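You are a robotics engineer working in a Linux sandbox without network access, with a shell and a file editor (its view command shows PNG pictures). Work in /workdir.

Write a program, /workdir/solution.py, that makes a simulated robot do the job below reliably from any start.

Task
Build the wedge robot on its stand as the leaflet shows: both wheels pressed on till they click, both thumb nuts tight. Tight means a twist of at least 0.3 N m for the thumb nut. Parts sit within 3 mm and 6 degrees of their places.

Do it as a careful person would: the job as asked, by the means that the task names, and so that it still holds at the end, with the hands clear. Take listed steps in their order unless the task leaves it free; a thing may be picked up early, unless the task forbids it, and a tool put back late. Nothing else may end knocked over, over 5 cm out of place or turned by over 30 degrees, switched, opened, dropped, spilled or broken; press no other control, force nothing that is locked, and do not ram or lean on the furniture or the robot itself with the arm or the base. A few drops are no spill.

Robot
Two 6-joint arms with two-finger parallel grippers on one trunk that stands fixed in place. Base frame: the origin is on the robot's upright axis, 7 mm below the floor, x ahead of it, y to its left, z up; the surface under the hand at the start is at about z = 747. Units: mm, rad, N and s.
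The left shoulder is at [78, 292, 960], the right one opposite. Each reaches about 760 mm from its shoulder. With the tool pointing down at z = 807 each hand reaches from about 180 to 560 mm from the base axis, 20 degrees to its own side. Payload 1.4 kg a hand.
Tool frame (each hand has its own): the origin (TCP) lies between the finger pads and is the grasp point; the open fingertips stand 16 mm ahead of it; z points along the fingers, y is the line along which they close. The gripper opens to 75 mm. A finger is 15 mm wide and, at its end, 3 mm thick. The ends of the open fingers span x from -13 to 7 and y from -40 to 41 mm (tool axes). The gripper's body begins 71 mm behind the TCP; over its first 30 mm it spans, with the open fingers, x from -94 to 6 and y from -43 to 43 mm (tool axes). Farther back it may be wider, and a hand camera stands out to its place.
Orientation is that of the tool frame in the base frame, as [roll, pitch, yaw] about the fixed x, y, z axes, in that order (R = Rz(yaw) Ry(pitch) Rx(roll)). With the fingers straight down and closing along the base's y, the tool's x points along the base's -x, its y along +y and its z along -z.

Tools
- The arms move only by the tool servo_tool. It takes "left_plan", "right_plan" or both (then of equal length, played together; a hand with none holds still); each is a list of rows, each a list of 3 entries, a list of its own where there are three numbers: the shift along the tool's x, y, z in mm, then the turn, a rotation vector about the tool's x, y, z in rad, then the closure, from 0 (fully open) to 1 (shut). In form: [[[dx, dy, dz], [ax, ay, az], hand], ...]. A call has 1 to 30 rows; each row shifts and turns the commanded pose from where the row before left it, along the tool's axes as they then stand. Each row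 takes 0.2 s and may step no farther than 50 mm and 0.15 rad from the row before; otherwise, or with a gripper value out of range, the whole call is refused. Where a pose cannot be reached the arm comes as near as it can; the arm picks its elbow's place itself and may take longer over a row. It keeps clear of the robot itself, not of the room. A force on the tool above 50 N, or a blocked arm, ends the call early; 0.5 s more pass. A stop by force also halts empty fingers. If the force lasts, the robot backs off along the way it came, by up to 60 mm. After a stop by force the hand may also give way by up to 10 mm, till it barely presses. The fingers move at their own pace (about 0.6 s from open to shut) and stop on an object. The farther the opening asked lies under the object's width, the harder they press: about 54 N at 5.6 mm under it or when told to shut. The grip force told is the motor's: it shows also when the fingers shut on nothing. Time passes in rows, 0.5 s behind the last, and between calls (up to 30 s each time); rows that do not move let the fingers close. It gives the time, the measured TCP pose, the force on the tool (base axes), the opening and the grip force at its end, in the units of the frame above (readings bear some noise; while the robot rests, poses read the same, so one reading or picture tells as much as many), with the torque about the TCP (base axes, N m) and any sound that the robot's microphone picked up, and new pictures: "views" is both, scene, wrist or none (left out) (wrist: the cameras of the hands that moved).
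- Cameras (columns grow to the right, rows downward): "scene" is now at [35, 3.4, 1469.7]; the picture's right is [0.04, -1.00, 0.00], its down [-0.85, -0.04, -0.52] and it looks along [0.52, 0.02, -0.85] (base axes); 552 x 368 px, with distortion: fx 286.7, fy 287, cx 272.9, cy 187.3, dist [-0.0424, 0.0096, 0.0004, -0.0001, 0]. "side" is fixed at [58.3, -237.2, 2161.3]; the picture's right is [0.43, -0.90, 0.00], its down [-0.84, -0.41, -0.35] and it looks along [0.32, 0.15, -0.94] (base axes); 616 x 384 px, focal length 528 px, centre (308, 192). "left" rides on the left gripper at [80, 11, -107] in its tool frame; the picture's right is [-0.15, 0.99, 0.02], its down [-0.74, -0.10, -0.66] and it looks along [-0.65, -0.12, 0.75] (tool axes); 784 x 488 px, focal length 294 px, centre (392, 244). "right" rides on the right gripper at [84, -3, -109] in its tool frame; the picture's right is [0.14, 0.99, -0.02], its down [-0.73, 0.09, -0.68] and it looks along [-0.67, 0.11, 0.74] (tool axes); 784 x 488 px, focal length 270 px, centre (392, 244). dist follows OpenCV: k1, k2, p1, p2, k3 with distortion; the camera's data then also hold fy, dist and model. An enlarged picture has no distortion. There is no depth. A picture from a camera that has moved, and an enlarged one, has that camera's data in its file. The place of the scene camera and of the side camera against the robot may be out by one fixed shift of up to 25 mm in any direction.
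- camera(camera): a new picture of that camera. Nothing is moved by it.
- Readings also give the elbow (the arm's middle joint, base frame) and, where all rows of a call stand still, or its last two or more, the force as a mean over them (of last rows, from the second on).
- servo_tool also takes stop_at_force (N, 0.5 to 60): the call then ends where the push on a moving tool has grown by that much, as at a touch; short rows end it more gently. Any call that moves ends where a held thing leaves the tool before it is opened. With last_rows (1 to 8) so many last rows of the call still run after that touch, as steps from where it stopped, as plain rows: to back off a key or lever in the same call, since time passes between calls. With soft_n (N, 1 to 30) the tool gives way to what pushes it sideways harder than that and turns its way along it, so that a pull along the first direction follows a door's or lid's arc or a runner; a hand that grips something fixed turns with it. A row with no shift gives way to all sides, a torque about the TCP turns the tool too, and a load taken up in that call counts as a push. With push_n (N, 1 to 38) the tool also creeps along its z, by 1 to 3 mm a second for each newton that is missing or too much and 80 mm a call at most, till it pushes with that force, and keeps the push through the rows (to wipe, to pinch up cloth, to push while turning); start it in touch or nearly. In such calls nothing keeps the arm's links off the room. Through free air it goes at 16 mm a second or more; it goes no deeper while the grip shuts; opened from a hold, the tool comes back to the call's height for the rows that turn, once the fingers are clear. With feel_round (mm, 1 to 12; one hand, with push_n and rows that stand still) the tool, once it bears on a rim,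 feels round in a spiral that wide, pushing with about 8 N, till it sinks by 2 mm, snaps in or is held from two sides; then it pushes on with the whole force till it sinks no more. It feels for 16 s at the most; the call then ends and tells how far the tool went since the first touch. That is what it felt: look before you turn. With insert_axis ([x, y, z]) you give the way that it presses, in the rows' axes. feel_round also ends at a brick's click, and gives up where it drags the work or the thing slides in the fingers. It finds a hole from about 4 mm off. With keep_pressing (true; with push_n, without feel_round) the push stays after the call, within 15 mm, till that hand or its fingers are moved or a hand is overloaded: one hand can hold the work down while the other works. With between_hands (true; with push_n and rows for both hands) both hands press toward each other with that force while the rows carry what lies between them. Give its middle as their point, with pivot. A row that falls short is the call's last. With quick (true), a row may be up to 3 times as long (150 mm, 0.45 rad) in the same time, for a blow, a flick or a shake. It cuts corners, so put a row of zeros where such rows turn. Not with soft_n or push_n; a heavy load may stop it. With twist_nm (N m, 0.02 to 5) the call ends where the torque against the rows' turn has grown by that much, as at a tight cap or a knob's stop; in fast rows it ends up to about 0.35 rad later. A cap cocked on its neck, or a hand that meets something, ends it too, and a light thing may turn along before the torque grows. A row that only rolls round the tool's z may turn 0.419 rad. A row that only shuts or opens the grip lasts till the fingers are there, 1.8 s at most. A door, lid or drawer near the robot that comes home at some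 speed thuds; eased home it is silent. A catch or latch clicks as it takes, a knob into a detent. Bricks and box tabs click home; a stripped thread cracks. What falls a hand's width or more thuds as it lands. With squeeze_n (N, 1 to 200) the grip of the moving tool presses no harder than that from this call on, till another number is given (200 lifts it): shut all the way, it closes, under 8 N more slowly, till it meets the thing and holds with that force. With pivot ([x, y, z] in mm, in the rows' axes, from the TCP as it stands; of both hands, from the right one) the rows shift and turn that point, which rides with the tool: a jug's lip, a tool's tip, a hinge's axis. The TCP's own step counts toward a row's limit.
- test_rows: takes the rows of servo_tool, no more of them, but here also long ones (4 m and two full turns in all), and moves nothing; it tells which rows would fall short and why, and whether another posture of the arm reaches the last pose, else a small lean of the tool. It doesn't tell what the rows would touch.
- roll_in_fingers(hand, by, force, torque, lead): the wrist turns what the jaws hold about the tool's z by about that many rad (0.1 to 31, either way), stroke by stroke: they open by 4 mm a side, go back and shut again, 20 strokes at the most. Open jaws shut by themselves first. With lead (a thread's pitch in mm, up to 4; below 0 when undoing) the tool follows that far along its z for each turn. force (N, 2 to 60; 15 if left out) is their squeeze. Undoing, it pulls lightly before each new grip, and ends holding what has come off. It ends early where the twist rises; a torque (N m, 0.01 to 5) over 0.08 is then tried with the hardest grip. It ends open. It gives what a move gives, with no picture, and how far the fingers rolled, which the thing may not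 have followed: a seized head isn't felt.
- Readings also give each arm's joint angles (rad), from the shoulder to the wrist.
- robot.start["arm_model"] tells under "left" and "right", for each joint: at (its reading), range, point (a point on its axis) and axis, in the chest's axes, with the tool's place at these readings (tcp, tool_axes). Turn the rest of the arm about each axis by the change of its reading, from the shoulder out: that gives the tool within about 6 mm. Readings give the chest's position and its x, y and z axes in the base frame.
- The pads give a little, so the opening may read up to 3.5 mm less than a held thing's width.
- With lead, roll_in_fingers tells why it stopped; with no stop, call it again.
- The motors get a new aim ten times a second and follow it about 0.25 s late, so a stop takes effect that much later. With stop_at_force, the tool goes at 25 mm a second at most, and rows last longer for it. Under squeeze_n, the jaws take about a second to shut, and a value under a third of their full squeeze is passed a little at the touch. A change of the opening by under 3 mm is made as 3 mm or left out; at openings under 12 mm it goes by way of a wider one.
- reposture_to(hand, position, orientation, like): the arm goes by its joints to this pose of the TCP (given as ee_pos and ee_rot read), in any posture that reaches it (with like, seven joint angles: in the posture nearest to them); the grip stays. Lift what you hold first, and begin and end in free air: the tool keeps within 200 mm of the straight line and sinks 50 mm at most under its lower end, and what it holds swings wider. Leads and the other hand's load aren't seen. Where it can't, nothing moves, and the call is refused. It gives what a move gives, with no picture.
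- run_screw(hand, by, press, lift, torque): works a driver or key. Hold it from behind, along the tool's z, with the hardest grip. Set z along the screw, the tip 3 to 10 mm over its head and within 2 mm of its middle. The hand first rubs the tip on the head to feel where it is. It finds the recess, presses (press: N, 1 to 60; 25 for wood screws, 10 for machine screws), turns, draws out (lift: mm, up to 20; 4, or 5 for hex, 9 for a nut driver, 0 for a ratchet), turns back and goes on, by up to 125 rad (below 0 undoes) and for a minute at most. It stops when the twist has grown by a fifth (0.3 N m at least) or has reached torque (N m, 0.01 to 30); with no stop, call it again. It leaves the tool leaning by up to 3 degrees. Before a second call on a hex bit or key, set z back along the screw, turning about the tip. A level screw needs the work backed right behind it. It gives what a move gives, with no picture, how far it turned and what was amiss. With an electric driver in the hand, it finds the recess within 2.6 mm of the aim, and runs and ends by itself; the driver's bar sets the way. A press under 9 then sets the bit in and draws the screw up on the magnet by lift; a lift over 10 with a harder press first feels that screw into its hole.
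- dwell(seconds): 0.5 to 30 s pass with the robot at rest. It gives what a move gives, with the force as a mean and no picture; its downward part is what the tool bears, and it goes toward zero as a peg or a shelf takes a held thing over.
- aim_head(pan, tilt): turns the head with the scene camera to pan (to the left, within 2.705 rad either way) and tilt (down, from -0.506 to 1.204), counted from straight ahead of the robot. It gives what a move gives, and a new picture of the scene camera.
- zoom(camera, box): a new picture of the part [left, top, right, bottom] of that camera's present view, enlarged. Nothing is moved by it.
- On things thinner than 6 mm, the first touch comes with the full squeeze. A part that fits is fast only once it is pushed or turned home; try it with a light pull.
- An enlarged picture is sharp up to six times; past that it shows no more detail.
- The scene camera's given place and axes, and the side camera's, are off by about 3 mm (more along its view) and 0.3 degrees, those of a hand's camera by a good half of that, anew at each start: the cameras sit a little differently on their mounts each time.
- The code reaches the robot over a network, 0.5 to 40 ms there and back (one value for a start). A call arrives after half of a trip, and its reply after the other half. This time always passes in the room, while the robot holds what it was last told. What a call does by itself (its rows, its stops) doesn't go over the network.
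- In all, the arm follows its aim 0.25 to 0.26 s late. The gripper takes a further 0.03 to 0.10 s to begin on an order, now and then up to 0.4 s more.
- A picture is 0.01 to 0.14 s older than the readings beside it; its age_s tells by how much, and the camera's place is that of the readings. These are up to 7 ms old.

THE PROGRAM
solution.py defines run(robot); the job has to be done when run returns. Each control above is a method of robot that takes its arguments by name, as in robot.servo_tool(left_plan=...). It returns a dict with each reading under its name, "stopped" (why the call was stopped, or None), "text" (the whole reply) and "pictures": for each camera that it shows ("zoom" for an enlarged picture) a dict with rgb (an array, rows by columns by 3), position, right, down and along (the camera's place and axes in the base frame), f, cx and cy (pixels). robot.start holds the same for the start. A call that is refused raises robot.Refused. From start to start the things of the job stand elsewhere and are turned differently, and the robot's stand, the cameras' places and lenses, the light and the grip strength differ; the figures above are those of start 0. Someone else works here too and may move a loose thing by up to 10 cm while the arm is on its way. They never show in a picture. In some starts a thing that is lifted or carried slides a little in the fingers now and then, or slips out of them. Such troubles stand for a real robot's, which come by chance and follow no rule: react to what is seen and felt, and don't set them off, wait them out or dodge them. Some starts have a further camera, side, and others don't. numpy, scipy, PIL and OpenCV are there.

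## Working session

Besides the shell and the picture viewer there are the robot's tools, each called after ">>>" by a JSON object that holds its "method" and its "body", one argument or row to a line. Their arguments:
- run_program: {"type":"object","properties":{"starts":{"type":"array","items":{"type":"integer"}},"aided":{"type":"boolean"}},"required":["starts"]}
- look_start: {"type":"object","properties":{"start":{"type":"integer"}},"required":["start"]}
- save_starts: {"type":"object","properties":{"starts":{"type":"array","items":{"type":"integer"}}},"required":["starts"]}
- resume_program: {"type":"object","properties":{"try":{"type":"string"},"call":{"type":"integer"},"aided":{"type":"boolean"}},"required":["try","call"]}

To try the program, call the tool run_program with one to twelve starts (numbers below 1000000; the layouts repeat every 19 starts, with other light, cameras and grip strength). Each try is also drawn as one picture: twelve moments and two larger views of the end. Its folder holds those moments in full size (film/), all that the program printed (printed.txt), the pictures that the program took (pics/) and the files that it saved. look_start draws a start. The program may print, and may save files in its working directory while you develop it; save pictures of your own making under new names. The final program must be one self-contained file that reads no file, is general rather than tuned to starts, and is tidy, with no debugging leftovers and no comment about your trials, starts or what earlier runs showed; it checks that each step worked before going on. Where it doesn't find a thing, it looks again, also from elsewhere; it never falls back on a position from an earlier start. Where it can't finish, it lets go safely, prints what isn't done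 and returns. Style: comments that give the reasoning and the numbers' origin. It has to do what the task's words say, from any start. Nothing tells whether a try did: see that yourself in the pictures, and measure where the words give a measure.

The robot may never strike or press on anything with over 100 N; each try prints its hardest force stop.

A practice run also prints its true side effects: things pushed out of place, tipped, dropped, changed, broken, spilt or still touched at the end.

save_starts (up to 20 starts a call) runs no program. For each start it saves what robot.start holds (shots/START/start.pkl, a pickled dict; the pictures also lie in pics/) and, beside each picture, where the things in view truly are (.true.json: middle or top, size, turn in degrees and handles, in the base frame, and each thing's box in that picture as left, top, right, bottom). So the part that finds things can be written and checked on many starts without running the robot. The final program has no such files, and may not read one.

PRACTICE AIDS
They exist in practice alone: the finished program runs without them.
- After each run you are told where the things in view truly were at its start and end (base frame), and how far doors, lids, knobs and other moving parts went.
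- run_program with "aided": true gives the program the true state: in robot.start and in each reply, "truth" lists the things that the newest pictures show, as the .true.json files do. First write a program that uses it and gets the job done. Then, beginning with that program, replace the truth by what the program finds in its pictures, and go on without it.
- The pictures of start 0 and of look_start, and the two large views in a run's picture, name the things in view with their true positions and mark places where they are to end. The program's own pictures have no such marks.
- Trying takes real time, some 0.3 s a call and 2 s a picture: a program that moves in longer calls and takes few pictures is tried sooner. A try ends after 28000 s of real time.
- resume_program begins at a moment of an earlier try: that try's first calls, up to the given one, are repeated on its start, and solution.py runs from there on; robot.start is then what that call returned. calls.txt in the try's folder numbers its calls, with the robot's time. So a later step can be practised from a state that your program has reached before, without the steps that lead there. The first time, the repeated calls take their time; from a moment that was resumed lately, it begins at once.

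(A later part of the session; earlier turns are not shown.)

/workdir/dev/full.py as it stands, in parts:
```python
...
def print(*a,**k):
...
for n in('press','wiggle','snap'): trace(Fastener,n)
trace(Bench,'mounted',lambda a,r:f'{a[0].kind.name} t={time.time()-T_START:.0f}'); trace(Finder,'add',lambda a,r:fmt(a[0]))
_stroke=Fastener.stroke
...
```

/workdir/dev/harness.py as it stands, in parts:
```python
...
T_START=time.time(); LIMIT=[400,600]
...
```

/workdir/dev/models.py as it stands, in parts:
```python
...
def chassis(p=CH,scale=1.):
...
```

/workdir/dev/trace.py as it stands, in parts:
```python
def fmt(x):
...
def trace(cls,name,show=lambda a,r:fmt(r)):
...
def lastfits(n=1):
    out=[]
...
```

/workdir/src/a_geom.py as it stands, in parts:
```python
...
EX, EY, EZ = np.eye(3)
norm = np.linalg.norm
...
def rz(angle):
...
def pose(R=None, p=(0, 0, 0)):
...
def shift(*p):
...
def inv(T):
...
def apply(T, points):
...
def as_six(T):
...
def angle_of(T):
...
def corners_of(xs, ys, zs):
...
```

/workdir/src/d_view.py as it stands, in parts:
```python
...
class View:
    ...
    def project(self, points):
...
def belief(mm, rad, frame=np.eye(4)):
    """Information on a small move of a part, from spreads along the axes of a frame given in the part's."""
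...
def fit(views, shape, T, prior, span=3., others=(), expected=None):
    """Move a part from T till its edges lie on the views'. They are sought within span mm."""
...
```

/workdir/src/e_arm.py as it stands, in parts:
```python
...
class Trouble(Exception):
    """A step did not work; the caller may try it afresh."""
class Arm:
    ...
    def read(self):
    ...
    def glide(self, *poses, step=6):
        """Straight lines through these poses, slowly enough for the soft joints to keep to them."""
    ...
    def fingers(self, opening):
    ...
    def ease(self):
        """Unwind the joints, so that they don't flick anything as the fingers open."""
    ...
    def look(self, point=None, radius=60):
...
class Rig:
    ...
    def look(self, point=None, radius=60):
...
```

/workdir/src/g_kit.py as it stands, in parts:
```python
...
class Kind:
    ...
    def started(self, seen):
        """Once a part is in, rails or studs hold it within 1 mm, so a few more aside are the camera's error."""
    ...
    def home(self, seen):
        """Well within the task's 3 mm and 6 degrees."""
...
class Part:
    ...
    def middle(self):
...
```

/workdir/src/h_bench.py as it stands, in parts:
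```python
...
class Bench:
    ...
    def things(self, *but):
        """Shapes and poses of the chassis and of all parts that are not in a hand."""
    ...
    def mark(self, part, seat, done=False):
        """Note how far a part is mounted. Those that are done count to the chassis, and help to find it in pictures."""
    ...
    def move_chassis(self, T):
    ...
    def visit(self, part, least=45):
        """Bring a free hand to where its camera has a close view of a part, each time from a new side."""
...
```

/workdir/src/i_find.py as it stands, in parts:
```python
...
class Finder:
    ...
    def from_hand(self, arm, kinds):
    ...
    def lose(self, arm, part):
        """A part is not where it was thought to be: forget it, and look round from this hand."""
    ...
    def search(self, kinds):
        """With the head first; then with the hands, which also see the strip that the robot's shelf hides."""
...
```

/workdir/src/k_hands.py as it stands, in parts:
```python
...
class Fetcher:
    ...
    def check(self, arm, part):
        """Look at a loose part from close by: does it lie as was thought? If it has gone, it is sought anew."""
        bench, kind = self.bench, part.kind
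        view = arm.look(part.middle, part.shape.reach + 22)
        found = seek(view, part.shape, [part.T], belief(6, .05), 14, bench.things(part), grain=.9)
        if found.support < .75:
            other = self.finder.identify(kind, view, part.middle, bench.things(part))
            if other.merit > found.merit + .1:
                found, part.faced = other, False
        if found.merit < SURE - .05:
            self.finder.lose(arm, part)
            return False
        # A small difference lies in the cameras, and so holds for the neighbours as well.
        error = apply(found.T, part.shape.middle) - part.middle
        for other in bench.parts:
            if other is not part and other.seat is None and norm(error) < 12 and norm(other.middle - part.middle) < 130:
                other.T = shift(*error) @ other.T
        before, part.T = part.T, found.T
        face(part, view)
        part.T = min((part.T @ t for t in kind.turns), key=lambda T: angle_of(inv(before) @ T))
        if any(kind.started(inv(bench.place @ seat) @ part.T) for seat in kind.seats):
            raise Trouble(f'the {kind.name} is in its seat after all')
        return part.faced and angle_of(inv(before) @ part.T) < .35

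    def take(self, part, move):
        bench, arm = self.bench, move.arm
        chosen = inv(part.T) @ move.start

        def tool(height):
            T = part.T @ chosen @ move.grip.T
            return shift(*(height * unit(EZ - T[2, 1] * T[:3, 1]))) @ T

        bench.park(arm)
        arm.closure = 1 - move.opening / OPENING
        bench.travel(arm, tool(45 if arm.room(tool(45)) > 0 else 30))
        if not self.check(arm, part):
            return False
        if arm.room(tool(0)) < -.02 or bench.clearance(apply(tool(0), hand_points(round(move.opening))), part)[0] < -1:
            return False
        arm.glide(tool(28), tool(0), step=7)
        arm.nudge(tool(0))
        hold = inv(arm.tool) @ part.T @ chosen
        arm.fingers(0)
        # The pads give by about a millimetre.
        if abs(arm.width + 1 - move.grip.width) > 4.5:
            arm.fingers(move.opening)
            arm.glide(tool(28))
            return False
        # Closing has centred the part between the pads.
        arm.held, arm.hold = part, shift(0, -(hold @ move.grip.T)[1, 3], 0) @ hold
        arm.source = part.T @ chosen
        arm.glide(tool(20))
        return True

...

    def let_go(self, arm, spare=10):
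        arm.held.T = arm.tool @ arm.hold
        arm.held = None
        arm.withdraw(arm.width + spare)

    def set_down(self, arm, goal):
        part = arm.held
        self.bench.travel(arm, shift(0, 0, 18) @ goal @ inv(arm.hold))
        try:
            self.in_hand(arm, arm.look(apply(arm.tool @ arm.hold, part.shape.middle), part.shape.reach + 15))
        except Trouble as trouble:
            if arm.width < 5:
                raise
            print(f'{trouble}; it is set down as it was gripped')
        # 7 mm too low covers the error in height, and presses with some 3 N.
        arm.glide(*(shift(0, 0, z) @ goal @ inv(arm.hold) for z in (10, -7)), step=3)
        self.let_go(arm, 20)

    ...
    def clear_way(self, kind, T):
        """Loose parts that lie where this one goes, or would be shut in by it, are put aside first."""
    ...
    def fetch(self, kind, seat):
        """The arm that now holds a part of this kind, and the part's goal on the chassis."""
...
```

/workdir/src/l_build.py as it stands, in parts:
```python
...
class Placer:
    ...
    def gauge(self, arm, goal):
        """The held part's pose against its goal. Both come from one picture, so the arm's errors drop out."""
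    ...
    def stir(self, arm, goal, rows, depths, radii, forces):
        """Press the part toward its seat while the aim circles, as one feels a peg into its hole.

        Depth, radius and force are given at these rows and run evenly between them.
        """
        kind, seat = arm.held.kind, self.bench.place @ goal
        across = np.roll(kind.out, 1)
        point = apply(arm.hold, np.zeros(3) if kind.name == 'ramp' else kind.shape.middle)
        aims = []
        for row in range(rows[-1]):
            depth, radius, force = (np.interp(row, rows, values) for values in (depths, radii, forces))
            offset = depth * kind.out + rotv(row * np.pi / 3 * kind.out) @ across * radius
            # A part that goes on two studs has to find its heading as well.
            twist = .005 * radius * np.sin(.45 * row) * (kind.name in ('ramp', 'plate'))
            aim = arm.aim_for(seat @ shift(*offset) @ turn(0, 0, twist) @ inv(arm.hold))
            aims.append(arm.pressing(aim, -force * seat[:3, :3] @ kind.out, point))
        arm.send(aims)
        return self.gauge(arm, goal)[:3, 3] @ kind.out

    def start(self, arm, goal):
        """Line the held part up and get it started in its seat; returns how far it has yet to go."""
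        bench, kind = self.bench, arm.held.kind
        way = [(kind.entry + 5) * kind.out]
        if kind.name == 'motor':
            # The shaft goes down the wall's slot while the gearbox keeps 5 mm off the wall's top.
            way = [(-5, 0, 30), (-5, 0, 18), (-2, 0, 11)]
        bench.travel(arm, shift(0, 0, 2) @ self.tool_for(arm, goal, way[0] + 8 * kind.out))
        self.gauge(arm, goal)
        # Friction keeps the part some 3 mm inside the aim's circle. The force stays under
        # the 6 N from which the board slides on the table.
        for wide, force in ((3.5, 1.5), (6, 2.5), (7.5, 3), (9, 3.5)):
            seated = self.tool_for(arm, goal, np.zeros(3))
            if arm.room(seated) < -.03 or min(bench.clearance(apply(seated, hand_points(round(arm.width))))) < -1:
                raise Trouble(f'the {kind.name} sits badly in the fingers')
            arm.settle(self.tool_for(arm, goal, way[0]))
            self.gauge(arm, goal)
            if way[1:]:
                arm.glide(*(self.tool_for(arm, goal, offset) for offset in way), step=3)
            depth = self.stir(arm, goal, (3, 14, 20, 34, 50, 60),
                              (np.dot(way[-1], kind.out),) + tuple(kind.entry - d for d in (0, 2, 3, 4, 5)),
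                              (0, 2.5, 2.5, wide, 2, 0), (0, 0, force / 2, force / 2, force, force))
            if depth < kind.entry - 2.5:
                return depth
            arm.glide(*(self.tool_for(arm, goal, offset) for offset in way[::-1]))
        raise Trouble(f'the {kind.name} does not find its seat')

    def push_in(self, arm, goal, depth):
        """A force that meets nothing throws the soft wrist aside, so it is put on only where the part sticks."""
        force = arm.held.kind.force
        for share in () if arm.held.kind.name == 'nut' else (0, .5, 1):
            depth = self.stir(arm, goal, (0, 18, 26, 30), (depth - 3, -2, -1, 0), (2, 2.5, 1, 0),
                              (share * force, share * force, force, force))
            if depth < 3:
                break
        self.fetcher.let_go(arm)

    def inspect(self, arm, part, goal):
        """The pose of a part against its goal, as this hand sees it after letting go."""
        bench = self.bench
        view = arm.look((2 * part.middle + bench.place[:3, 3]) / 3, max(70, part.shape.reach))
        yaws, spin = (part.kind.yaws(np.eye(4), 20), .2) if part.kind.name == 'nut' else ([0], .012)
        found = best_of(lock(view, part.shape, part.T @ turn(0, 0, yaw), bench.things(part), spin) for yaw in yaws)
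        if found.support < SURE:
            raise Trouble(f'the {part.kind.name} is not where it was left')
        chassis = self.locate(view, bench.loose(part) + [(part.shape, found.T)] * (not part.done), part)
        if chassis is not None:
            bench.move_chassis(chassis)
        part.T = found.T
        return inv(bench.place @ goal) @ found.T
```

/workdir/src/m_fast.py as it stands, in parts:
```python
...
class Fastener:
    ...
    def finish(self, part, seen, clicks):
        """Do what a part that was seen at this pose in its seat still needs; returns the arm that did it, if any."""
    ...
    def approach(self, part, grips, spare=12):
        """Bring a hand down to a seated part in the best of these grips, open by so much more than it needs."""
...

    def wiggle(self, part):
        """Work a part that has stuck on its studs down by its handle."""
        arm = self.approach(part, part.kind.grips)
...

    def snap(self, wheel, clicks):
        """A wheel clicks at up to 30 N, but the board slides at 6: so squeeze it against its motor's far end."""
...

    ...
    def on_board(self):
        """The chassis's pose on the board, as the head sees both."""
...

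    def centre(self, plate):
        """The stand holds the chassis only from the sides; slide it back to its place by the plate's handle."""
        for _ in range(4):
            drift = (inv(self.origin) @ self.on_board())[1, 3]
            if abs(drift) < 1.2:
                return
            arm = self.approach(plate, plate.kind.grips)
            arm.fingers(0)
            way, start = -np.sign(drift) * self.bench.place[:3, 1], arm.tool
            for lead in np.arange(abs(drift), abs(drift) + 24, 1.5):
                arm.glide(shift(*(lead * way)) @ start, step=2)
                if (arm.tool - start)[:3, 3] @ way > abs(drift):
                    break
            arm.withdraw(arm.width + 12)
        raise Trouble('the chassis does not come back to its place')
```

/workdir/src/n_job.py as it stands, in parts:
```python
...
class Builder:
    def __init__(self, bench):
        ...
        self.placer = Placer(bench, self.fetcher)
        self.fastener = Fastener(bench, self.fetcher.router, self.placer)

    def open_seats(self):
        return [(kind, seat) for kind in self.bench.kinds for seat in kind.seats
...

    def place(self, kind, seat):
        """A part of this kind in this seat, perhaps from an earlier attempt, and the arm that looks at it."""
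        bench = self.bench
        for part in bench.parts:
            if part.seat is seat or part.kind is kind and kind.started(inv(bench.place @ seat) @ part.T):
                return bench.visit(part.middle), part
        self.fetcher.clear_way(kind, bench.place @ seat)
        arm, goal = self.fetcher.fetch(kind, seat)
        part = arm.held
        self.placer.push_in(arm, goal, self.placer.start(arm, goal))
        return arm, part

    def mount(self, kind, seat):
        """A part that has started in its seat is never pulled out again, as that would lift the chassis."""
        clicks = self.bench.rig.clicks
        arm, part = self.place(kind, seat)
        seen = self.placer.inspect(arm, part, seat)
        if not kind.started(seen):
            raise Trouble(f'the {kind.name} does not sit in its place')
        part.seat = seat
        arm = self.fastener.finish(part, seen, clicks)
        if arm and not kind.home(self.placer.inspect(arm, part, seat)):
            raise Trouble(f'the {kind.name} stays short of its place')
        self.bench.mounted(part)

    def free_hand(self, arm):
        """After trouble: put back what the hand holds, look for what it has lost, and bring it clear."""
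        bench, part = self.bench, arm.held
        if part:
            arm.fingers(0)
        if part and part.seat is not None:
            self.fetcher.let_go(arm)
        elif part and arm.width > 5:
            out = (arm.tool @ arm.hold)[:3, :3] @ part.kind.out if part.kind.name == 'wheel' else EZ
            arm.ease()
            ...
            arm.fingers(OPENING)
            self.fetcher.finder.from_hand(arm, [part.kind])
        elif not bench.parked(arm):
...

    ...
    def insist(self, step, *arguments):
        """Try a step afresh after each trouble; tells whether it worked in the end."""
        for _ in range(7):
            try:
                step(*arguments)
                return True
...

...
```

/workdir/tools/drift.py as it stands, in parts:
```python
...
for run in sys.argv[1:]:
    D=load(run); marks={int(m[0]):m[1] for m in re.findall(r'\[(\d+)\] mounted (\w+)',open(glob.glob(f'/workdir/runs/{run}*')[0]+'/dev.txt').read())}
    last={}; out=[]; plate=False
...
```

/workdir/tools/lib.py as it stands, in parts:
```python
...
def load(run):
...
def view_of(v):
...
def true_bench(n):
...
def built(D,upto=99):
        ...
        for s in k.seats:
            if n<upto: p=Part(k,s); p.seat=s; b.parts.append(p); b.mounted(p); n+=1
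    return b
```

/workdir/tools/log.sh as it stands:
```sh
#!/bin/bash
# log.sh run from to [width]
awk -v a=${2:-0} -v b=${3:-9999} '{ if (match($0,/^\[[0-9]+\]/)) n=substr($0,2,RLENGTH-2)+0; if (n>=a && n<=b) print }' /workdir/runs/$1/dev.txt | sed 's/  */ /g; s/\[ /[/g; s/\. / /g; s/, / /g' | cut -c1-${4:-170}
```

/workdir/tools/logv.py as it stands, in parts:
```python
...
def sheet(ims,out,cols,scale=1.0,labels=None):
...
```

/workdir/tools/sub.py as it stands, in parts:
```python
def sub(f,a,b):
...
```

```bash
cd /workdir && python3 - <<'E'
exec(open('/workdir/tools/lib.py').read())
D=load('025_start6')
for i in range(302,322):
    e=D['log'][i]; s=e['state']; p=e['args'].get('left_plan') or e['args'].get('right_plan')
    side='left' if 'left_plan' in e['args'] or e['args'].get('camera')=='left' else 'right'
    print(i+1,e['name'],side,s['t'],len(p) if p else '',p[-1][2] if p else '',s[side+'_gripper_width'],s[side+'_gripper_force'],s[side+'_force'],e['tool'][side][:3,3].round(1))
E
python3 tools/show.py 025_start6 305-321 cols=3 s=.6 raw=1; tools/log.sh 025_start6 315 378 150
```

```text
303 servo_tool right 775.9 30 1.0 12.2 59.8 [-2.0, -1.4, 2.7] [468.3  -2.5 823.3]
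304 zoom right 775.9   12.2 59.8 [-2.0, -1.4, 2.7] [468.3  -2.5 823.3]
305 zoom left 775.9   74.9 0.0 [-0.2, 0.4, 0.5] [472.7 190.7 862.1]
306 servo_tool right 778.8 4 1.0 12.2 60.0 [0.6, 0.1, 0.0] [469.1  -2.7 825.2]
307 servo_tool right 779.7 2 0.704 22.0 0.0 [1.1, -0.1, 0.1] [468.6  -2.2 824.6]
308 servo_tool right 781.6 7 0.704 22.0 0.1 [1.1, 0.0, -1.4] [468.6  -2.8 851.8]
309 zoom right 781.6   22.0 0.1 [1.1, 0.0, -1.4] [468.6  -2.8 851.8]
310 servo_tool left 783.6 3 0.0 74.9 0.0 [0.1, -0.3, -1.0] [473.2 190.5 862.5]
311 servo_tool left 784.5 2 0.0 74.9 0.0 [-0.3, 0.4, 0.7] [473.2 190.5 862.5]
312 servo_tool left 786.4 7 0.0 74.9 0.1 [1.0, -1.1, 0.1] [473.6 190.8 890.5]
313 servo_tool right 787.6 3 0.704 22.0 0.1 [0.0, -1.1, -0.2] [469.7  -2.6 854.4]
314 servo_tool right 788.9 2 0.5733333333333333 32.2 0.0 [0.1, 0.2, -1.0] [469.6  -2.6 854.4]
315 servo_tool right 790.8 7 0.5733333333333333 32.2 0.2 [0.5, -0.3, -1.1] [469.4  -2.6 884.4]
316 servo_tool right 797.5 30 0.5733333333333333 32.2 0.2 [1.7, -1.9, 1.4] [ 254.9 -487.1  978.5]
317 servo_tool right 799.8 9 0.5733333333333333 32.2 0.0 [0.4, -0.3, -0.7] [ 164.  -489.5  999. ]
318 servo_tool left 802.7 10 0.5399908246600033 35.0 0.0 [-1.7, 1.3, 0.5] [473.5  18.8 904.4]
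319 zoom left 802.7   35.0 0.0 [-1.7, 1.3, 0.5] [473.5  18.8 904.4]
320 zoom left 802.7   35.0 0.0 [-1.7, 1.3, 0.5] [473.5  18.8 904.4]
321 zoom left 802.7   35.0 0.0 [-1.7, 1.3, 0.5] [473.5  18.8 904.4]
322 zoom left 802.7   35.0 0.0 [-1.7, 1.3, 0.5] [473.5  18.8 904.4]
[315] next_move plate@[471 19 837.] left cost 3.1 w 13 open 35 lean 20 last True to [467 3 800.]
[319] identify plate 0.00/0 [471 19 837.]
[321] identify plate 0.10/1132 [284 -68 768.]
[322] identify plate 0.27/532 [556 -28 768.]
[322] check False plate@[471 19 837.] faced True plat 0.27/532
[322] take False width 35.0
[331] identify plate 0.25/606 [571 -48 768.]
[335] identify plate 0.18/931 [324 -181 768.]
[336] identify plate 0.14/1142 [303 -145 768.]
[337] identify plate 0.17/809 [297 -110 768.]
[338] identify plate 0.18/700 [581 -17 768.]
[339] identify plate 0.15/1220 [306 -210 768.]
[340] identify plate 0.18/932 [338 -155 768.]
[346] identify plate 0.13/641 [719 -109 768.]
[357] identify plate 0.24/486 [581 -55 768.]
[358] identify plate 0.25/579 [580 -20 768.]
[364] identify plate 0.99/1128 [358 -351 768.]
[364] add plate@[356 -351 771.]
[364] next_move plate@[356 -351 771.] right cost 3.3 w 13 open 35 lean 20 last True to [467 3 800.]
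[366] check True plate@[355 -351 771.] faced True plat 0.96/1048
[371] take True width 12.2
[376] gauge [4.2 6 33.8 0 -0.5 -1.1] plat 0.84/699 chas 0.71/1336 F[0 0 -0.] plate[472 4 848] y94 t0 chassis[478 -2 797] y-85 t0
```

View /workdir/tmp/a.png

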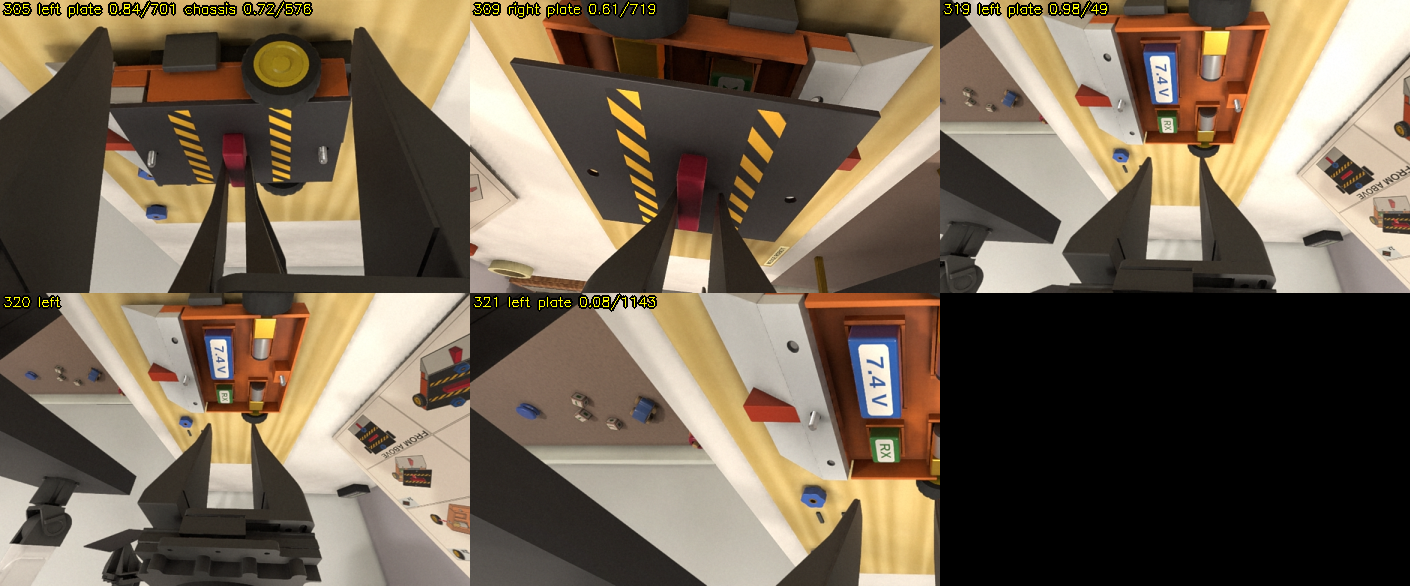

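```bash
cd /workdir && cat > tools/tips.py <<'E'
# tips.py prefix kind: lowest fingertip corner of each finger in the held part's frame
exec(open('/workdir/tools/lib.py').read())
name=sys.argv[2]
for run in sorted(glob.glob(f'/workdir/runs/{sys.argv[1]}*')):
    if not os.path.exists(run+'/log.pkl'): continue
    D=load(run); out=[]
    for v in D['views']:
        c=v['camera']; fs=[f for f in v['fits'] if f[0]==name and f[2]>.6]
        if c=='scene' or not fs or D['log'][v['n']-1]['state'][c+'_gripper_force']<20: continue
        T=v['T']@max(fs,key=lambda f:f[2])[1]; w=v['width'][c]
        z=[apply(inv(T)@v['tool'][c],corners_of((-7,6.5),[d*w/2],[16.3]))[:,2].min()/D['scale'] for d in(1,-1)]
        out.append(f"{v['n']}:{min(z):.1f}")
    print(run[14:],' '.join(out[:12]))
E
python3 tools/tips.py 02[125] plate; python3 tools/show.py 025_start6 292-309 cols=3 s=.6 raw=1
```

```text
021_start2 262:12.3 267:12.3 271:12.3 275:12.3 279:12.3 282:12.3 303:6.4 308:6.4 312:6.4 315:6.4 336:6.5 341:6.5
021_start37 281:7.1 285:7.1 289:7.1 292:7.1
021_start38 313:5.9 318:5.9 322:5.9 325:5.8
021_start4 
022_start2 278:6.5 283:10.2 287:10.1 290:10.1
022_start37 316:6.9 320:6.9 324:6.9 327:6.9
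022_start38 294:6.0 299:6.0 303:6.0 306:5.9
022_start4 256:6.7 260:6.8 264:6.8 267:6.8
025_start1 
025_start10 
025_start3 279:6.0 284:6.1 288:6.1 291:6.1
025_start5 297:6.6 301:6.6 305:6.6 309:6.6 313:6.6 316:6.6
025_start6 292:6.5 297:6.5 301:6.5 304:6.6 373:7.1 378:7.0 382:7.0 386:7.0 390:7.0 393:7.0
025_start7 392:7.4 396:7.4 400:7.4 403:7.4
025_start8 161:6.6 288:10.2 293:10.3 297:10.3 300:10.3
025_start9 292:5.1 297:5.1 301:5.1 304:5.1
```

```bash
cd /workdir && python3 - <<'E'
exec(open('/workdir/tools/lib.py').read())
D=load('025_start6'); ims=[]
for v in D['views']:
    if v['n'] in (304,309):
        V=view_of(v); p=V.project(apply(v['tool']['right'],(0,0,10))).astype(int)
        ims.append(cv2.resize(np.clip(V.rgb[max(0,p[1]-110):p[1]+90,p[0]-130:p[0]+130]*2.2,0,255).astype(np.uint8),(700,540),interpolation=cv2.INTER_CUBIC))
sheet(ims,'tmp/a.png',2,1.,['304','309'])
for i in range(303,320):
    e=D['log'][i]; print(i+1,[(t['centre'],t['yaw'],t['tilt']) for t in e['truth'] or [] if 'plate' in t['name']],e['text'].partition('heard')[2][:50])
E
cat runs/025_start6/printed.txt | head -5
```

```text
304 [([474.0, -1.0, 813.0], 93.0, 0)] 
305 [([474.0, -1.0, 813.0], 93.0, 0)] 
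306 [([474.0, -1.0, 814.0], 93.0, 1)] 
307 [([478.0, -1.0, 814.0], 95.0, 1)] 
308 [([477.0, -2.0, 840.0], 95.0, 1)] 
309 [([477.0, -2.0, 840.0], 95.0, 1)] 
310 [([477.0, -2.0, 840.0], 95.0, 1)] 
311 [([477.0, -2.0, 840.0], 95.0, 1)] 
312 [([477.0, -2.0, 840.0], 95.0, 1)] 
313 [([478.0, -1.0, 843.0], 95.0, 1)] 
314 [([484.0, -1.0, 843.0], 95.0, 1)] 
315 [([483.0, -1.0, 873.0], 95.0, 1)] 
316 [([250.0, -489.0, 964.0], -30.0, 22)] 
317 [([158.0, -487.0, 984.0], -59.0, 24)] 
318 [([158.0, -487.0, 984.0], -59.0, 24)] 
319 [([158.0, -487.0, 984.0], -59.0, 24)] 
320 [([158.0, -487.0, 984.0], -59.0, 24)] 
the plate does not sit in its place
the chassis does not come back to its place
the chassis does not come back to its place
the chassis does not come back to its place
the chassis does not come back to its place
```

View /workdir/tmp/a.png

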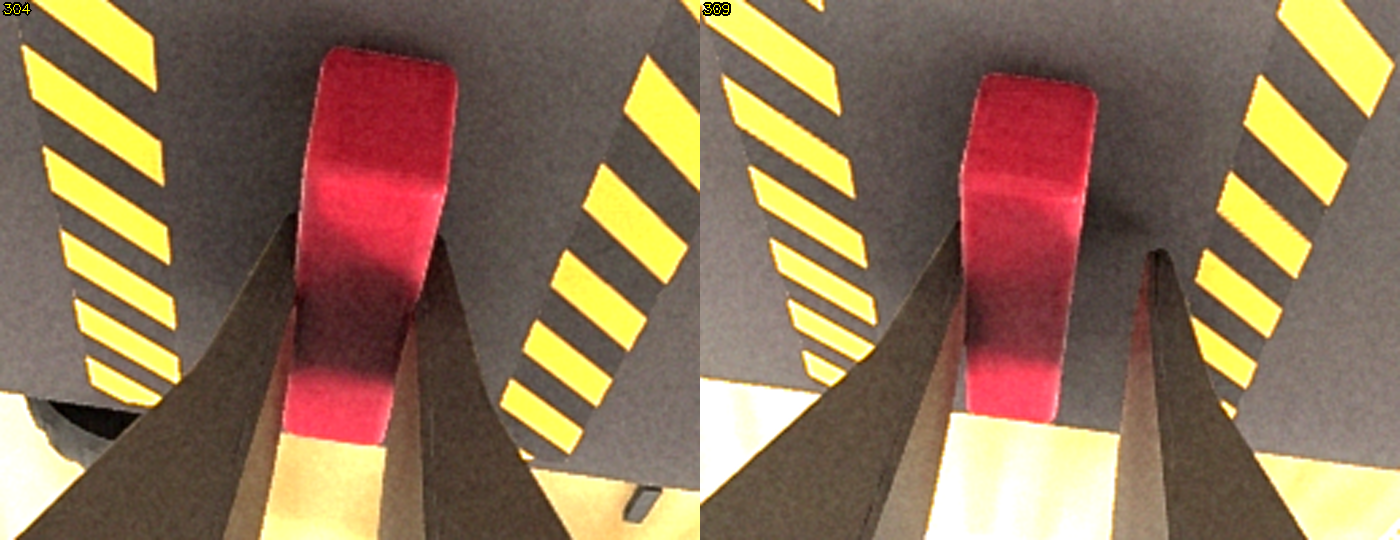

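```bash
cd /workdir && cat dev/xt.py | head -30; sed -n 305,310p runs/025_start6/calls.txt | cut -c1-120; cat > solution.py <<'E'
import numpy as np
def run(robot):
    def go(label,rows):
        r=robot.servo_tool(right_plan=rows); r2=robot.camera(camera='right')
        print(label,[(t['centre'],t['yaw'],t['tilt']) for t in r2['truth'] if 'plate' in t['name']],r['right_ee_pos'],r['right_gripper_width'],r['right_force'],r['stopped'])
    z=[0,0,0]
    go('still',[[z,z,.704]])
    go('shut',[[z,z,1]]*2)
    go('open',[[z,z,.704]]*2)
    go('open more',[[z,z,.6]]*2)
    go('shut',[[z,z,1]]*2)
    go('open',[[z,z,.76]]*2)
    go('twist',[[z,[0,0,.07],.76]]*2+[[z,[0,0,-.07],.76]]*4+[[z,[0,0,.07],.76]]*2)
    go('open more',[[z,z,.6]]*2)
    go('up',[[[1,0,-3],z,.6]]*4)
E
```

```text
LIMIT[:]=[400,9000]
def run(robot):
    D=pickle.load(open('/workdir/runs/022_start2/log.pkl','rb'))
    class F: start=pickle.load(open('/workdir/shots/2/start.pkl','rb'))
    rig=Rig(F); rig.robot=robot; rig.state=robot.start; arm=rig.arms[1]; arm.aim=D['log'][495]['aim']['right']; arm.closure=1.
    arm.ease(); arm.fingers(0,squeeze_n=200); A=arm.aim; p=apply(A,(0,0,10)); out=[]
    for k in range(1,26):
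        try: r=arm.send([about(p,-k*1.5*DEG*EZ)@A]*3)
        except Trouble as t: print(t); break
        t=[t for t in r['truth'] if 'nut' in t['name'] and t['centre'][2]>790]; c=[t for t in r['truth'] if 'plate' in t['name']]
        out.append(f"{-as_six(arm.read@inv(A))[5]/DEG:.0f}:{arm.torque[2]*100:.0f} n{t and t[0]['yaw']:.0f} p{c and c[0]['yaw']:.0f} w{arm.width}"+r['text'].partition('heard:')[2][:20])
        if arm.torque[2]>1.5: break
    print(' | '.join(out))
305 776.2 s zoom
306 778.8 s servo_tool
307 779.7 s servo_tool
308 781.6 s servo_tool
309 781.6 s zoom
310 783.6 s servo_tool
```

>>> {"method": "resume_program", "body": {
  "try": "025_start6",
  "call": 307,
  "aided": true
}}

```text
start 6: the program ran to its end; ended at 791 s after 18 calls; force stops 0; side effects: the hand isn't clear of wedge lid; picture: runs/026_start6/film.png
truly, at the start (base frame, mm): gear motor middle [462.0, 126.0, 768.0], turned -93.0 degrees; gear motor middle [467.0, -124.0, 768.0], turned 28.0 degrees; battery pack middle [455.0, 318.0, 768.0], turned 23.0 degrees; radio receiver middle [372.0, 44.0, 767.0], turned 61.0 degrees; front ramp middle [581.0, 283.0, 773.0], turned -36.0 degrees; top plate middle [605.0, -300.0, 768.0], turned -18.0 degrees; robot wheel middle [367.0, 199.0, 780.0], turned 78.0 degrees; robot wheel middle [396.0, -196.0, 780.0], turned -101.0 degrees; thumb nut middle [383.0, -147.0, 765.0], turned -116.0 degrees; thumb nut middle [362.0, -295.0, 765.0], turned 29.0 degrees; robot chassis middle [478.0, -1.0, 797.0], turned -85.0 degrees; wedge work board middle [469.0, -2.0, 766.0], turned -85.0 degrees
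truly, at the end (base frame, mm): gear motor middle [502.0, 50.0, 791.0], turned 8.0 degrees; gear motor middle [509.0, -48.0, 791.0], turned -165.0 degrees; battery pack middle [457.0, 18.0, 791.0], turned -85.0 degrees; radio receiver middle [462.0, -40.0, 789.0], turned -85.0 degrees; front ramp middle [391.0, -8.0, 788.0], turned -85.0 degrees; top plate middle [475.0, -1.0, 813.0], turned 94.0 degrees; robot wheel middle [500.0, 76.0, 791.0], turned 4.0 degrees; robot wheel middle [511.0, -74.0, 791.0], turned 4.0 degrees; thumb nut middle [383.0, -147.0, 765.0], turned -116.0 degrees; thumb nut middle [362.0, -295.0, 765.0], turned 29.0 degrees; robot chassis middle [474.0, -1.0, 797.0], turned -85.0 degrees; wedge work board middle [469.0, -2.0, 766.0], turned -85.0 degrees; wedge robot leaflet middle [812.0, 20.0, 882.0], turned -88.0 degrees
still [([478.0, -1.0, 814.0], 95.0, 1)] [471.1, -1.7, 830.6] 22.0 [1.5, 0.3, 0.1] None
shut [([474.0, -1.0, 814.0], 94.0, 1)] [471.6, -1.6, 830.5] 12.6 [-1.0, -0.6, 0.4] None
open [([478.0, -1.0, 813.0], 95.0, 0)] [471.4, -1.4, 830.1] 22.4 [1.5, 1.1, 0.0] None
open more [([479.0, -1.0, 813.0], 95.0, 0)] [471.1, -1.7, 830.7] 29.4 [1.0, 1.0, -0.1] None
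shut [([475.0, -1.0, 814.0], 94.0, 0)] [472.0, -1.1, 832.6] 12.2 [-0.7, -0.3, -0.2] None
open [([475.0, -1.0, 813.0], 94.0, 0)] [472.0, -1.2, 830.4] 18.5 [1.7, 0.0, -0.5] None
twist [([475.0, -1.0, 813.0], 94.0, 0)] [473.3, -0.9, 837.1] 18.5 [1.3, 1.2, 0.2] None
open more [([475.0, -1.0, 813.0], 94.0, 0)] [472.8, -0.3, 836.7] 30.4 [-1.4, -1.1, 0.6] None
up [([475.0, -1.0, 813.0], 94.0, 0)] [473.2, -8.4, 839.2] 30.4 [0.3, 1.0, -0.2] None
```

```bash
cd /workdir && cat > solution.py <<'E'
import numpy as np
from scipy.spatial.transform import Rotation
def run(robot):
    R=Rotation.from_euler('xyz',robot.start['right_ee_rot']).as_matrix(); up=R.T@[0,0,1]
    def go(label,rows):
        r=robot.servo_tool(right_plan=rows); r2=robot.camera(camera='right')
        print(label,[(t['centre'],t['tilt']) for t in r2['truth'] if 'plate' in t['name']],r['right_ee_pos'][2],r['right_force'])
    z=[0,0,0]; c=.704; U=[[list(4*up),z,c]]; D=[[list(-4*up),z,c]]
    go('up',U*3); go('down',D*3)
    go('press',D*3); go('up',U*6); go('down',D*3)
    for ax in (2,0,1):
        a=np.eye(3)[ax]*.06
        go(f'rock{ax}',[[z,list(a),c]]*2+[[z,list(-a),c]]*4+[[z,list(a),c]]*2); go('up',U*3); go('down',D*3)
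E
```

```text
(no output)
```

>>> {"method": "resume_program", "body": {
  "try": "025_start6",
  "call": 307,
  "aided": true
}}

```text
start 6: the program ran to its end; ended at 799 s after 28 calls; force stops 0; side effects: the hand isn't clear of wedge lid; picture: runs/027_start6/film.png
truly, at the start (base frame, mm): gear motor middle [462.0, 126.0, 768.0], turned -93.0 degrees; gear motor middle [467.0, -124.0, 768.0], turned 28.0 degrees; battery pack middle [455.0, 318.0, 768.0], turned 23.0 degrees; radio receiver middle [372.0, 44.0, 767.0], turned 61.0 degrees; front ramp middle [581.0, 283.0, 773.0], turned -36.0 degrees; top plate middle [605.0, -300.0, 768.0], turned -18.0 degrees; robot wheel middle [367.0, 199.0, 780.0], turned 78.0 degrees; robot wheel middle [396.0, -196.0, 780.0], turned -101.0 degrees; thumb nut middle [383.0, -147.0, 765.0], turned -116.0 degrees; thumb nut middle [362.0, -295.0, 765.0], turned 29.0 degrees; robot chassis middle [478.0, -1.0, 797.0], turned -85.0 degrees; wedge work board middle [469.0, -2.0, 766.0], turned -85.0 degrees
truly, at the end (base frame, mm): front ramp middle [395.0, -9.0, 788.0], turned -85.0 degrees; top plate middle [477.0, -1.0, 813.0], turned 95.0 degrees; robot wheel middle [504.0, 76.0, 791.0], turned 4.0 degrees; robot wheel middle [516.0, -74.0, 791.0], turned 4.0 degrees; thumb nut middle [383.0, -147.0, 765.0], turned -116.0 degrees; thumb nut middle [362.0, -295.0, 765.0], turned 29.0 degrees; robot chassis middle [478.0, -2.0, 797.0], turned -85.0 degrees; wedge work board middle [469.0, -2.0, 766.0], turned -85.0 degrees; wedge robot leaflet middle [812.0, 20.0, 882.0], turned -88.0 degrees
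up [([478.0, -1.0, 821.0], 1)] 838.2 [0.7, 0.1, -1.0]
down [([478.0, -1.0, 816.0], 0)] 832.5 [-0.2, 0.4, 0.1]
press [([479.0, -1.0, 813.0], 0)] 827.6 [-0.7, -0.6, 0.1]
up [([478.0, -1.0, 813.0], 0)] 840.0 [-0.4, -0.3, 0.2]
down [([478.0, -1.0, 813.0], 0)] 836.5 [1.0, 0.9, 0.3]
rock2 [([478.0, -1.0, 813.0], 0)] 835.8 [-0.3, -1.1, -0.4]
up [([478.0, -1.0, 813.0], 0)] 841.3 [-0.4, -0.7, -0.7]
down [([478.0, -1.0, 813.0], 0)] 837.9 [1.6, -0.2, 0.6]
rock0 [([478.0, -1.0, 813.0], 0)] 829.8 [-0.6, -0.4, 0.1]
up [([478.0, -1.0, 813.0], 0)] 839.2 [-0.5, 0.0, -0.8]
down [([478.0, -1.0, 813.0], 0)] 835.5 [0.3, -0.3, 0.0]
rock1 [([477.0, -1.0, 813.0], 0)] 836.9 [-2.3, -2.2, -0.1]
up [([477.0, -1.0, 813.0], 0)] 842.3 [4.6, 1.7, -0.4]
down [([477.0, -1.0, 813.0], 0)] 837.7 [-2.7, -2.7, 0.5]
```

```bash
cd /workdir && cat >> tools/sub.py <<'E'
def between_(f,a,b,new):
    p='/workdir/src/'+f; s=open(p).read(); i=s.index(a); j=len(s) if b is None else s.index(b,i); open(p,'w').write(s[:i]+new+s[j:])
E
cat > tmp/ed.py <<'E'
exec(open('tools/sub.py').read())
sub('k_hands.py','''        if any(kind.started(inv(bench.place @ seat) @ part.T) for seat in kind.seats):
            raise Trouble(f'the {kind.name} is in its seat after all')
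''','')
sub('k_hands.py','''        arm.source = part.T @ chosen
''','''        arm.source, part.looks = part.T @ chosen, []
''')
between_('k_hands.py','    def let_go','    def set_down','''    def clings(self, arm, part, spare):
        """Whether a part that was let go has come up with one of the fingers."""
        view = arm.look(part.middle, part.shape.reach + 15)
        carried = [arm.tool @ shift(0, side * spare / 2, 0) @ arm.hold for side in (1, -1)]
        stayed, *risen = (fit([view], part.shape, T, belief(3, .03), 4, self.bench.things(part))
                          for T in [part.T] + carried)
        return any(found.merit > max(SURE - .1, stayed.merit - .05) and
                   found.T[2, 3] - part.T[2, 3] > max(6, .6 * (T[2, 3] - part.T[2, 3]))
                   for found, T in zip(risen, carried))

    def let_go(self, arm, spare=10):
        """A part may cling to a pad; a push down on what carries it slides it off."""
        part, low = arm.held, arm.tool
        part.T, arm.held = low @ arm.hold, None
        arm.ease()
        arm.fingers(arm.width + spare)
        for push in (8, 14, 20):
            arm.glide(shift(0, 0, 16) @ low)
            if not self.clings(arm, part, spare):
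                break
            arm.glide(shift(0, 0, -push) @ low, step=3)
        arm.glide(shift(0, 0, 30) @ low)

''')
sub('l_build.py','''        return self.gauge(arm, goal)[:3, 3] @ kind.out
''','''        offset = self.gauge(arm, goal)[:3, 3]
        return offset @ kind.out, norm(np.cross(offset, kind.out))
''')
sub('l_build.py','''        Depth, radius and force are given at these rows and run evenly between them.
''','''        Depth, radius and force are given at these rows and run evenly between them.
        Returns how far out of its seat and how far aside the part then is.
''')
sub('l_build.py','''            depth = self.stir(arm, goal, (3, 14, 20, 34, 50, 60),
                              (np.dot(way[-1], kind.out),) + tuple(kind.entry - d for d in (0, 2, 3, 4, 5)),
                              (0, 2.5, 2.5, wide, 2, 0), (0, 0, force / 2, force / 2, force, force))
            if depth < kind.entry - 2.5:
''','''            depth, aside = self.stir(arm, goal, (3, 14, 20, 34, 50, 60),
                                     (np.dot(way[-1], kind.out),) + tuple(kind.entry - d for d in (0, 2, 3, 4, 5)),
                                     (0, 2.5, 2.5, wide, 2, 0), (0, 0, force / 2, force / 2, force, force))
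            if depth < kind.entry - 2.5 and aside < 5:
''')
sub('l_build.py','''            depth = self.stir(arm, goal, (0, 18, 26, 30), (depth - 3, -2, -1, 0), (2, 2.5, 1, 0),
                              (share * force, share * force, force, force))
''','''            depth, _ = self.stir(arm, goal, (0, 18, 26, 30), (depth - 3, -2, -1, 0), (2, 2.5, 1, 0),
                                 (share * force, share * force, force, force))
''')
sub('l_build.py','''        if found.support < SURE:
            raise Trouble(f'the {part.kind.name} is not where it was left')
''','''        if found.support < SURE:
            if part.looks:
                self.fetcher.finder.lose(arm, part)
            raise Trouble(f'the {part.kind.name} is not seen where it was left')
''')
sub('l_build.py','''        part.T = found.T
        return inv''','''        part.T, part.looks = found.T, []
        return inv''')
between_('m_fast.py','    def centre(',None,'''    def centre(self, plate):
        """The stand holds the chassis only loosely from the sides; slide it back to its place by the plate's handle."""
        for _ in range(3):
            # Forward and yaw; the wheels lie 90 mm from the middle.
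            wanted, lever = as_six(inv(self.on_board()) @ self.origin)[[1, 5]], np.array([1, 90])
            if np.abs(wanted) @ lever < 1.8:
                return
            arm = self.grasp(plate)
            place, start, lead = self.bench.place, inv(self.bench.place) @ arm.tool, wanted
            for _ in range(12):
                arm.glide(place @ pose(rz(lead[1]), lead[0] * EY) @ start, step=2)
                missing = (wanted - as_six(inv(place) @ arm.tool @ inv(start))[[1, 5]]) * lever
                if np.abs(missing).max() < .5:
                    break
                lead = lead + (2 * missing).clip(-1.5, 1.5) / lever
            self.bench.move_chassis(arm.tool @ inv(start))
            self.placer.fetcher.let_go(arm)
''')
between_('m_fast.py','    def wiggle(','    def snap(','''    def grasp(self, part):
        arm = self.approach(part, part.kind.grips)
        arm.fingers(0)
        seat = self.bench.place @ part.seat
        part.T = min((part.T @ t for t in part.kind.turns), key=lambda T: angle_of(inv(seat) @ T))
        arm.held, arm.hold = part, inv(arm.tool) @ part.T
        return arm

    def wiggle(self, part):
        """Work a part that has stuck on its studs down by its handle."""
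        arm = self.grasp(part)
        self.placer.push_in(arm, part.seat, (inv(self.bench.place @ part.seat) @ part.T)[2, 3])
        return arm

''')
between_('n_job.py','    def place(','    def free_hand(','''    def place(self, kind, seat):
        """A part of this kind in this seat, perhaps from an earlier attempt, and its pose against the seat.

        A part that has started in its seat is never pulled out again, as that would lift the chassis.
        """
        bench, placer = self.bench, self.placer
        self.fetcher.finder.search([kind])
        for part in bench.parts:
            if part.kind is kind and norm(part.middle - apply(bench.place @ seat, kind.shape.middle)) < 18:
                if kind.started(seen := placer.inspect(bench.visit(part), part, seat)):
                    return part, seen
                bench.mark(part, None)
        self.fetcher.clear_way(kind, bench.place @ seat)
        arm, goal = self.fetcher.fetch(kind, seat)
        part = arm.held
        placer.push_in(arm, goal, placer.start(arm, goal))
        if not kind.started(seen := placer.inspect(arm, part, seat)):
            raise Trouble(f'the {kind.name} does not sit in its place')
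        return part, seen

    def mount(self, kind, seat):
        if kind.name == 'wheel' and self.troubled:
            # Trouble with a wheel may have levered its motor up.
            motor = self.bench.kinds[0]
            self.mount(motor, motor.seats[int(seat[0, 3] > 0)])
        clicks = self.bench.rig.clicks
        part, seen = self.place(kind, seat)
        self.bench.mark(part, seat)
        arm = self.fastener.finish(part, seen, clicks)
        if arm and not kind.home(self.placer.inspect(arm, part, seat)):
            raise Trouble(f'the {kind.name} stays short of its place')
        self.bench.mark(part, seat, done=True)

''')
sub('n_job.py','''self.fetcher.router, self.placer)
''','''self.fetcher.router, self.placer)
        self.troubled = False
''')
sub('n_job.py','''            arm.held = None
            bench.parts.remove(part)
''','''            part.T, arm.held = arm.tool @ arm.hold, None
            part.T[2, 3] = bench.place[2, 3]
''')
sub('n_job.py','self.fetcher.finder.from_hand(arm, [part.kind])','self.fetcher.finder.lose(arm, part)')
sub('n_job.py','''        for _ in range(7):
            try:
''','''        for attempt in range(9):
            self.troubled = attempt > 0
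            try:
''')
sub('/workdir/dev/full.py',"trace(Bench,'mounted',lambda a,r:f'{a[0].kind.name} t={time.time()-T_START:.0f}')","trace(Builder,'mount',lambda a,r:f'ed {a[0].name} t={time.time()-T_START:.0f}'); trace(Bench,'visit',lambda a,r:f'{fmt(a[0])} {r.side} {r.tool[:3,3].round()}'); trace(Fetcher,'clings',lambda a,r:f'{r} {lastfits()}')")
E
python3 tmp/ed.py; sed -i 's/mounted (/mount ed (/' tools/drift.py; grep -l "mounted" tools/*; sed -i 's/p.seat=s; b.parts.append(p); b.mounted(p)/b.parts.append(p); b.mark(p,s,True)/' tools/lib.py; python3 - <<'E'
exec(open('/workdir/tools/lib.py').read())
for n in (1,10,15):
    b=true_bench(n); b.park=lambda *a:None; b.travel=lambda a,T:print(a.side,T[:3,3].round(),end=' ')
    for p in b.parts[2:4]+b.parts[6:7]:
        if n==1 and p.kind.name=='receiver': p.T[:2,3]=165,-430
        t=time.time(); b.visit(p); print(p.kind.name,p.middle.round(),p.looks,round(time.time()-t,1))
E
tools/build.sh dev/trace.py dev/full.py
```

```text
tools/lib.py
left [437. 115. 805.] battery [431. 104. 755.] [array([0.18, 0.29, 0.94])] 0.2
right [ 159. -419.  804.] receiver [ 165. -430.  754.] [array([-0.21,  0.28,  0.94])] 0.2
right [375.  28. 793.] wheel [341.  56. 767.] [array([ 0.72, -0.55,  0.42])] 0.2
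left [303. 150. 818.] battery [309. 161. 768.] [array([-0.19, -0.28,  0.94])] 0.2
left [222.  47. 814.] receiver [234.  51. 764.] [array([-0.33, -0.1 ,  0.94])] 0.3
left [286. 197. 847.] wheel [327. 212. 781.] [array([-0.67, -0.23,  0.7 ])] 0.2
left [213.  39. 806.] battery [225.  43. 756.] [array([-0.32, -0.09,  0.94])] 0.3
right [ 253. -314.  805.] receiver [ 263. -322.  755.] [array([-0.28,  0.17,  0.94])] 0.2
right [280. 147. 794.] wheel [246. 175. 768.] [array([ 0.72, -0.54,  0.43])] 0.2
```

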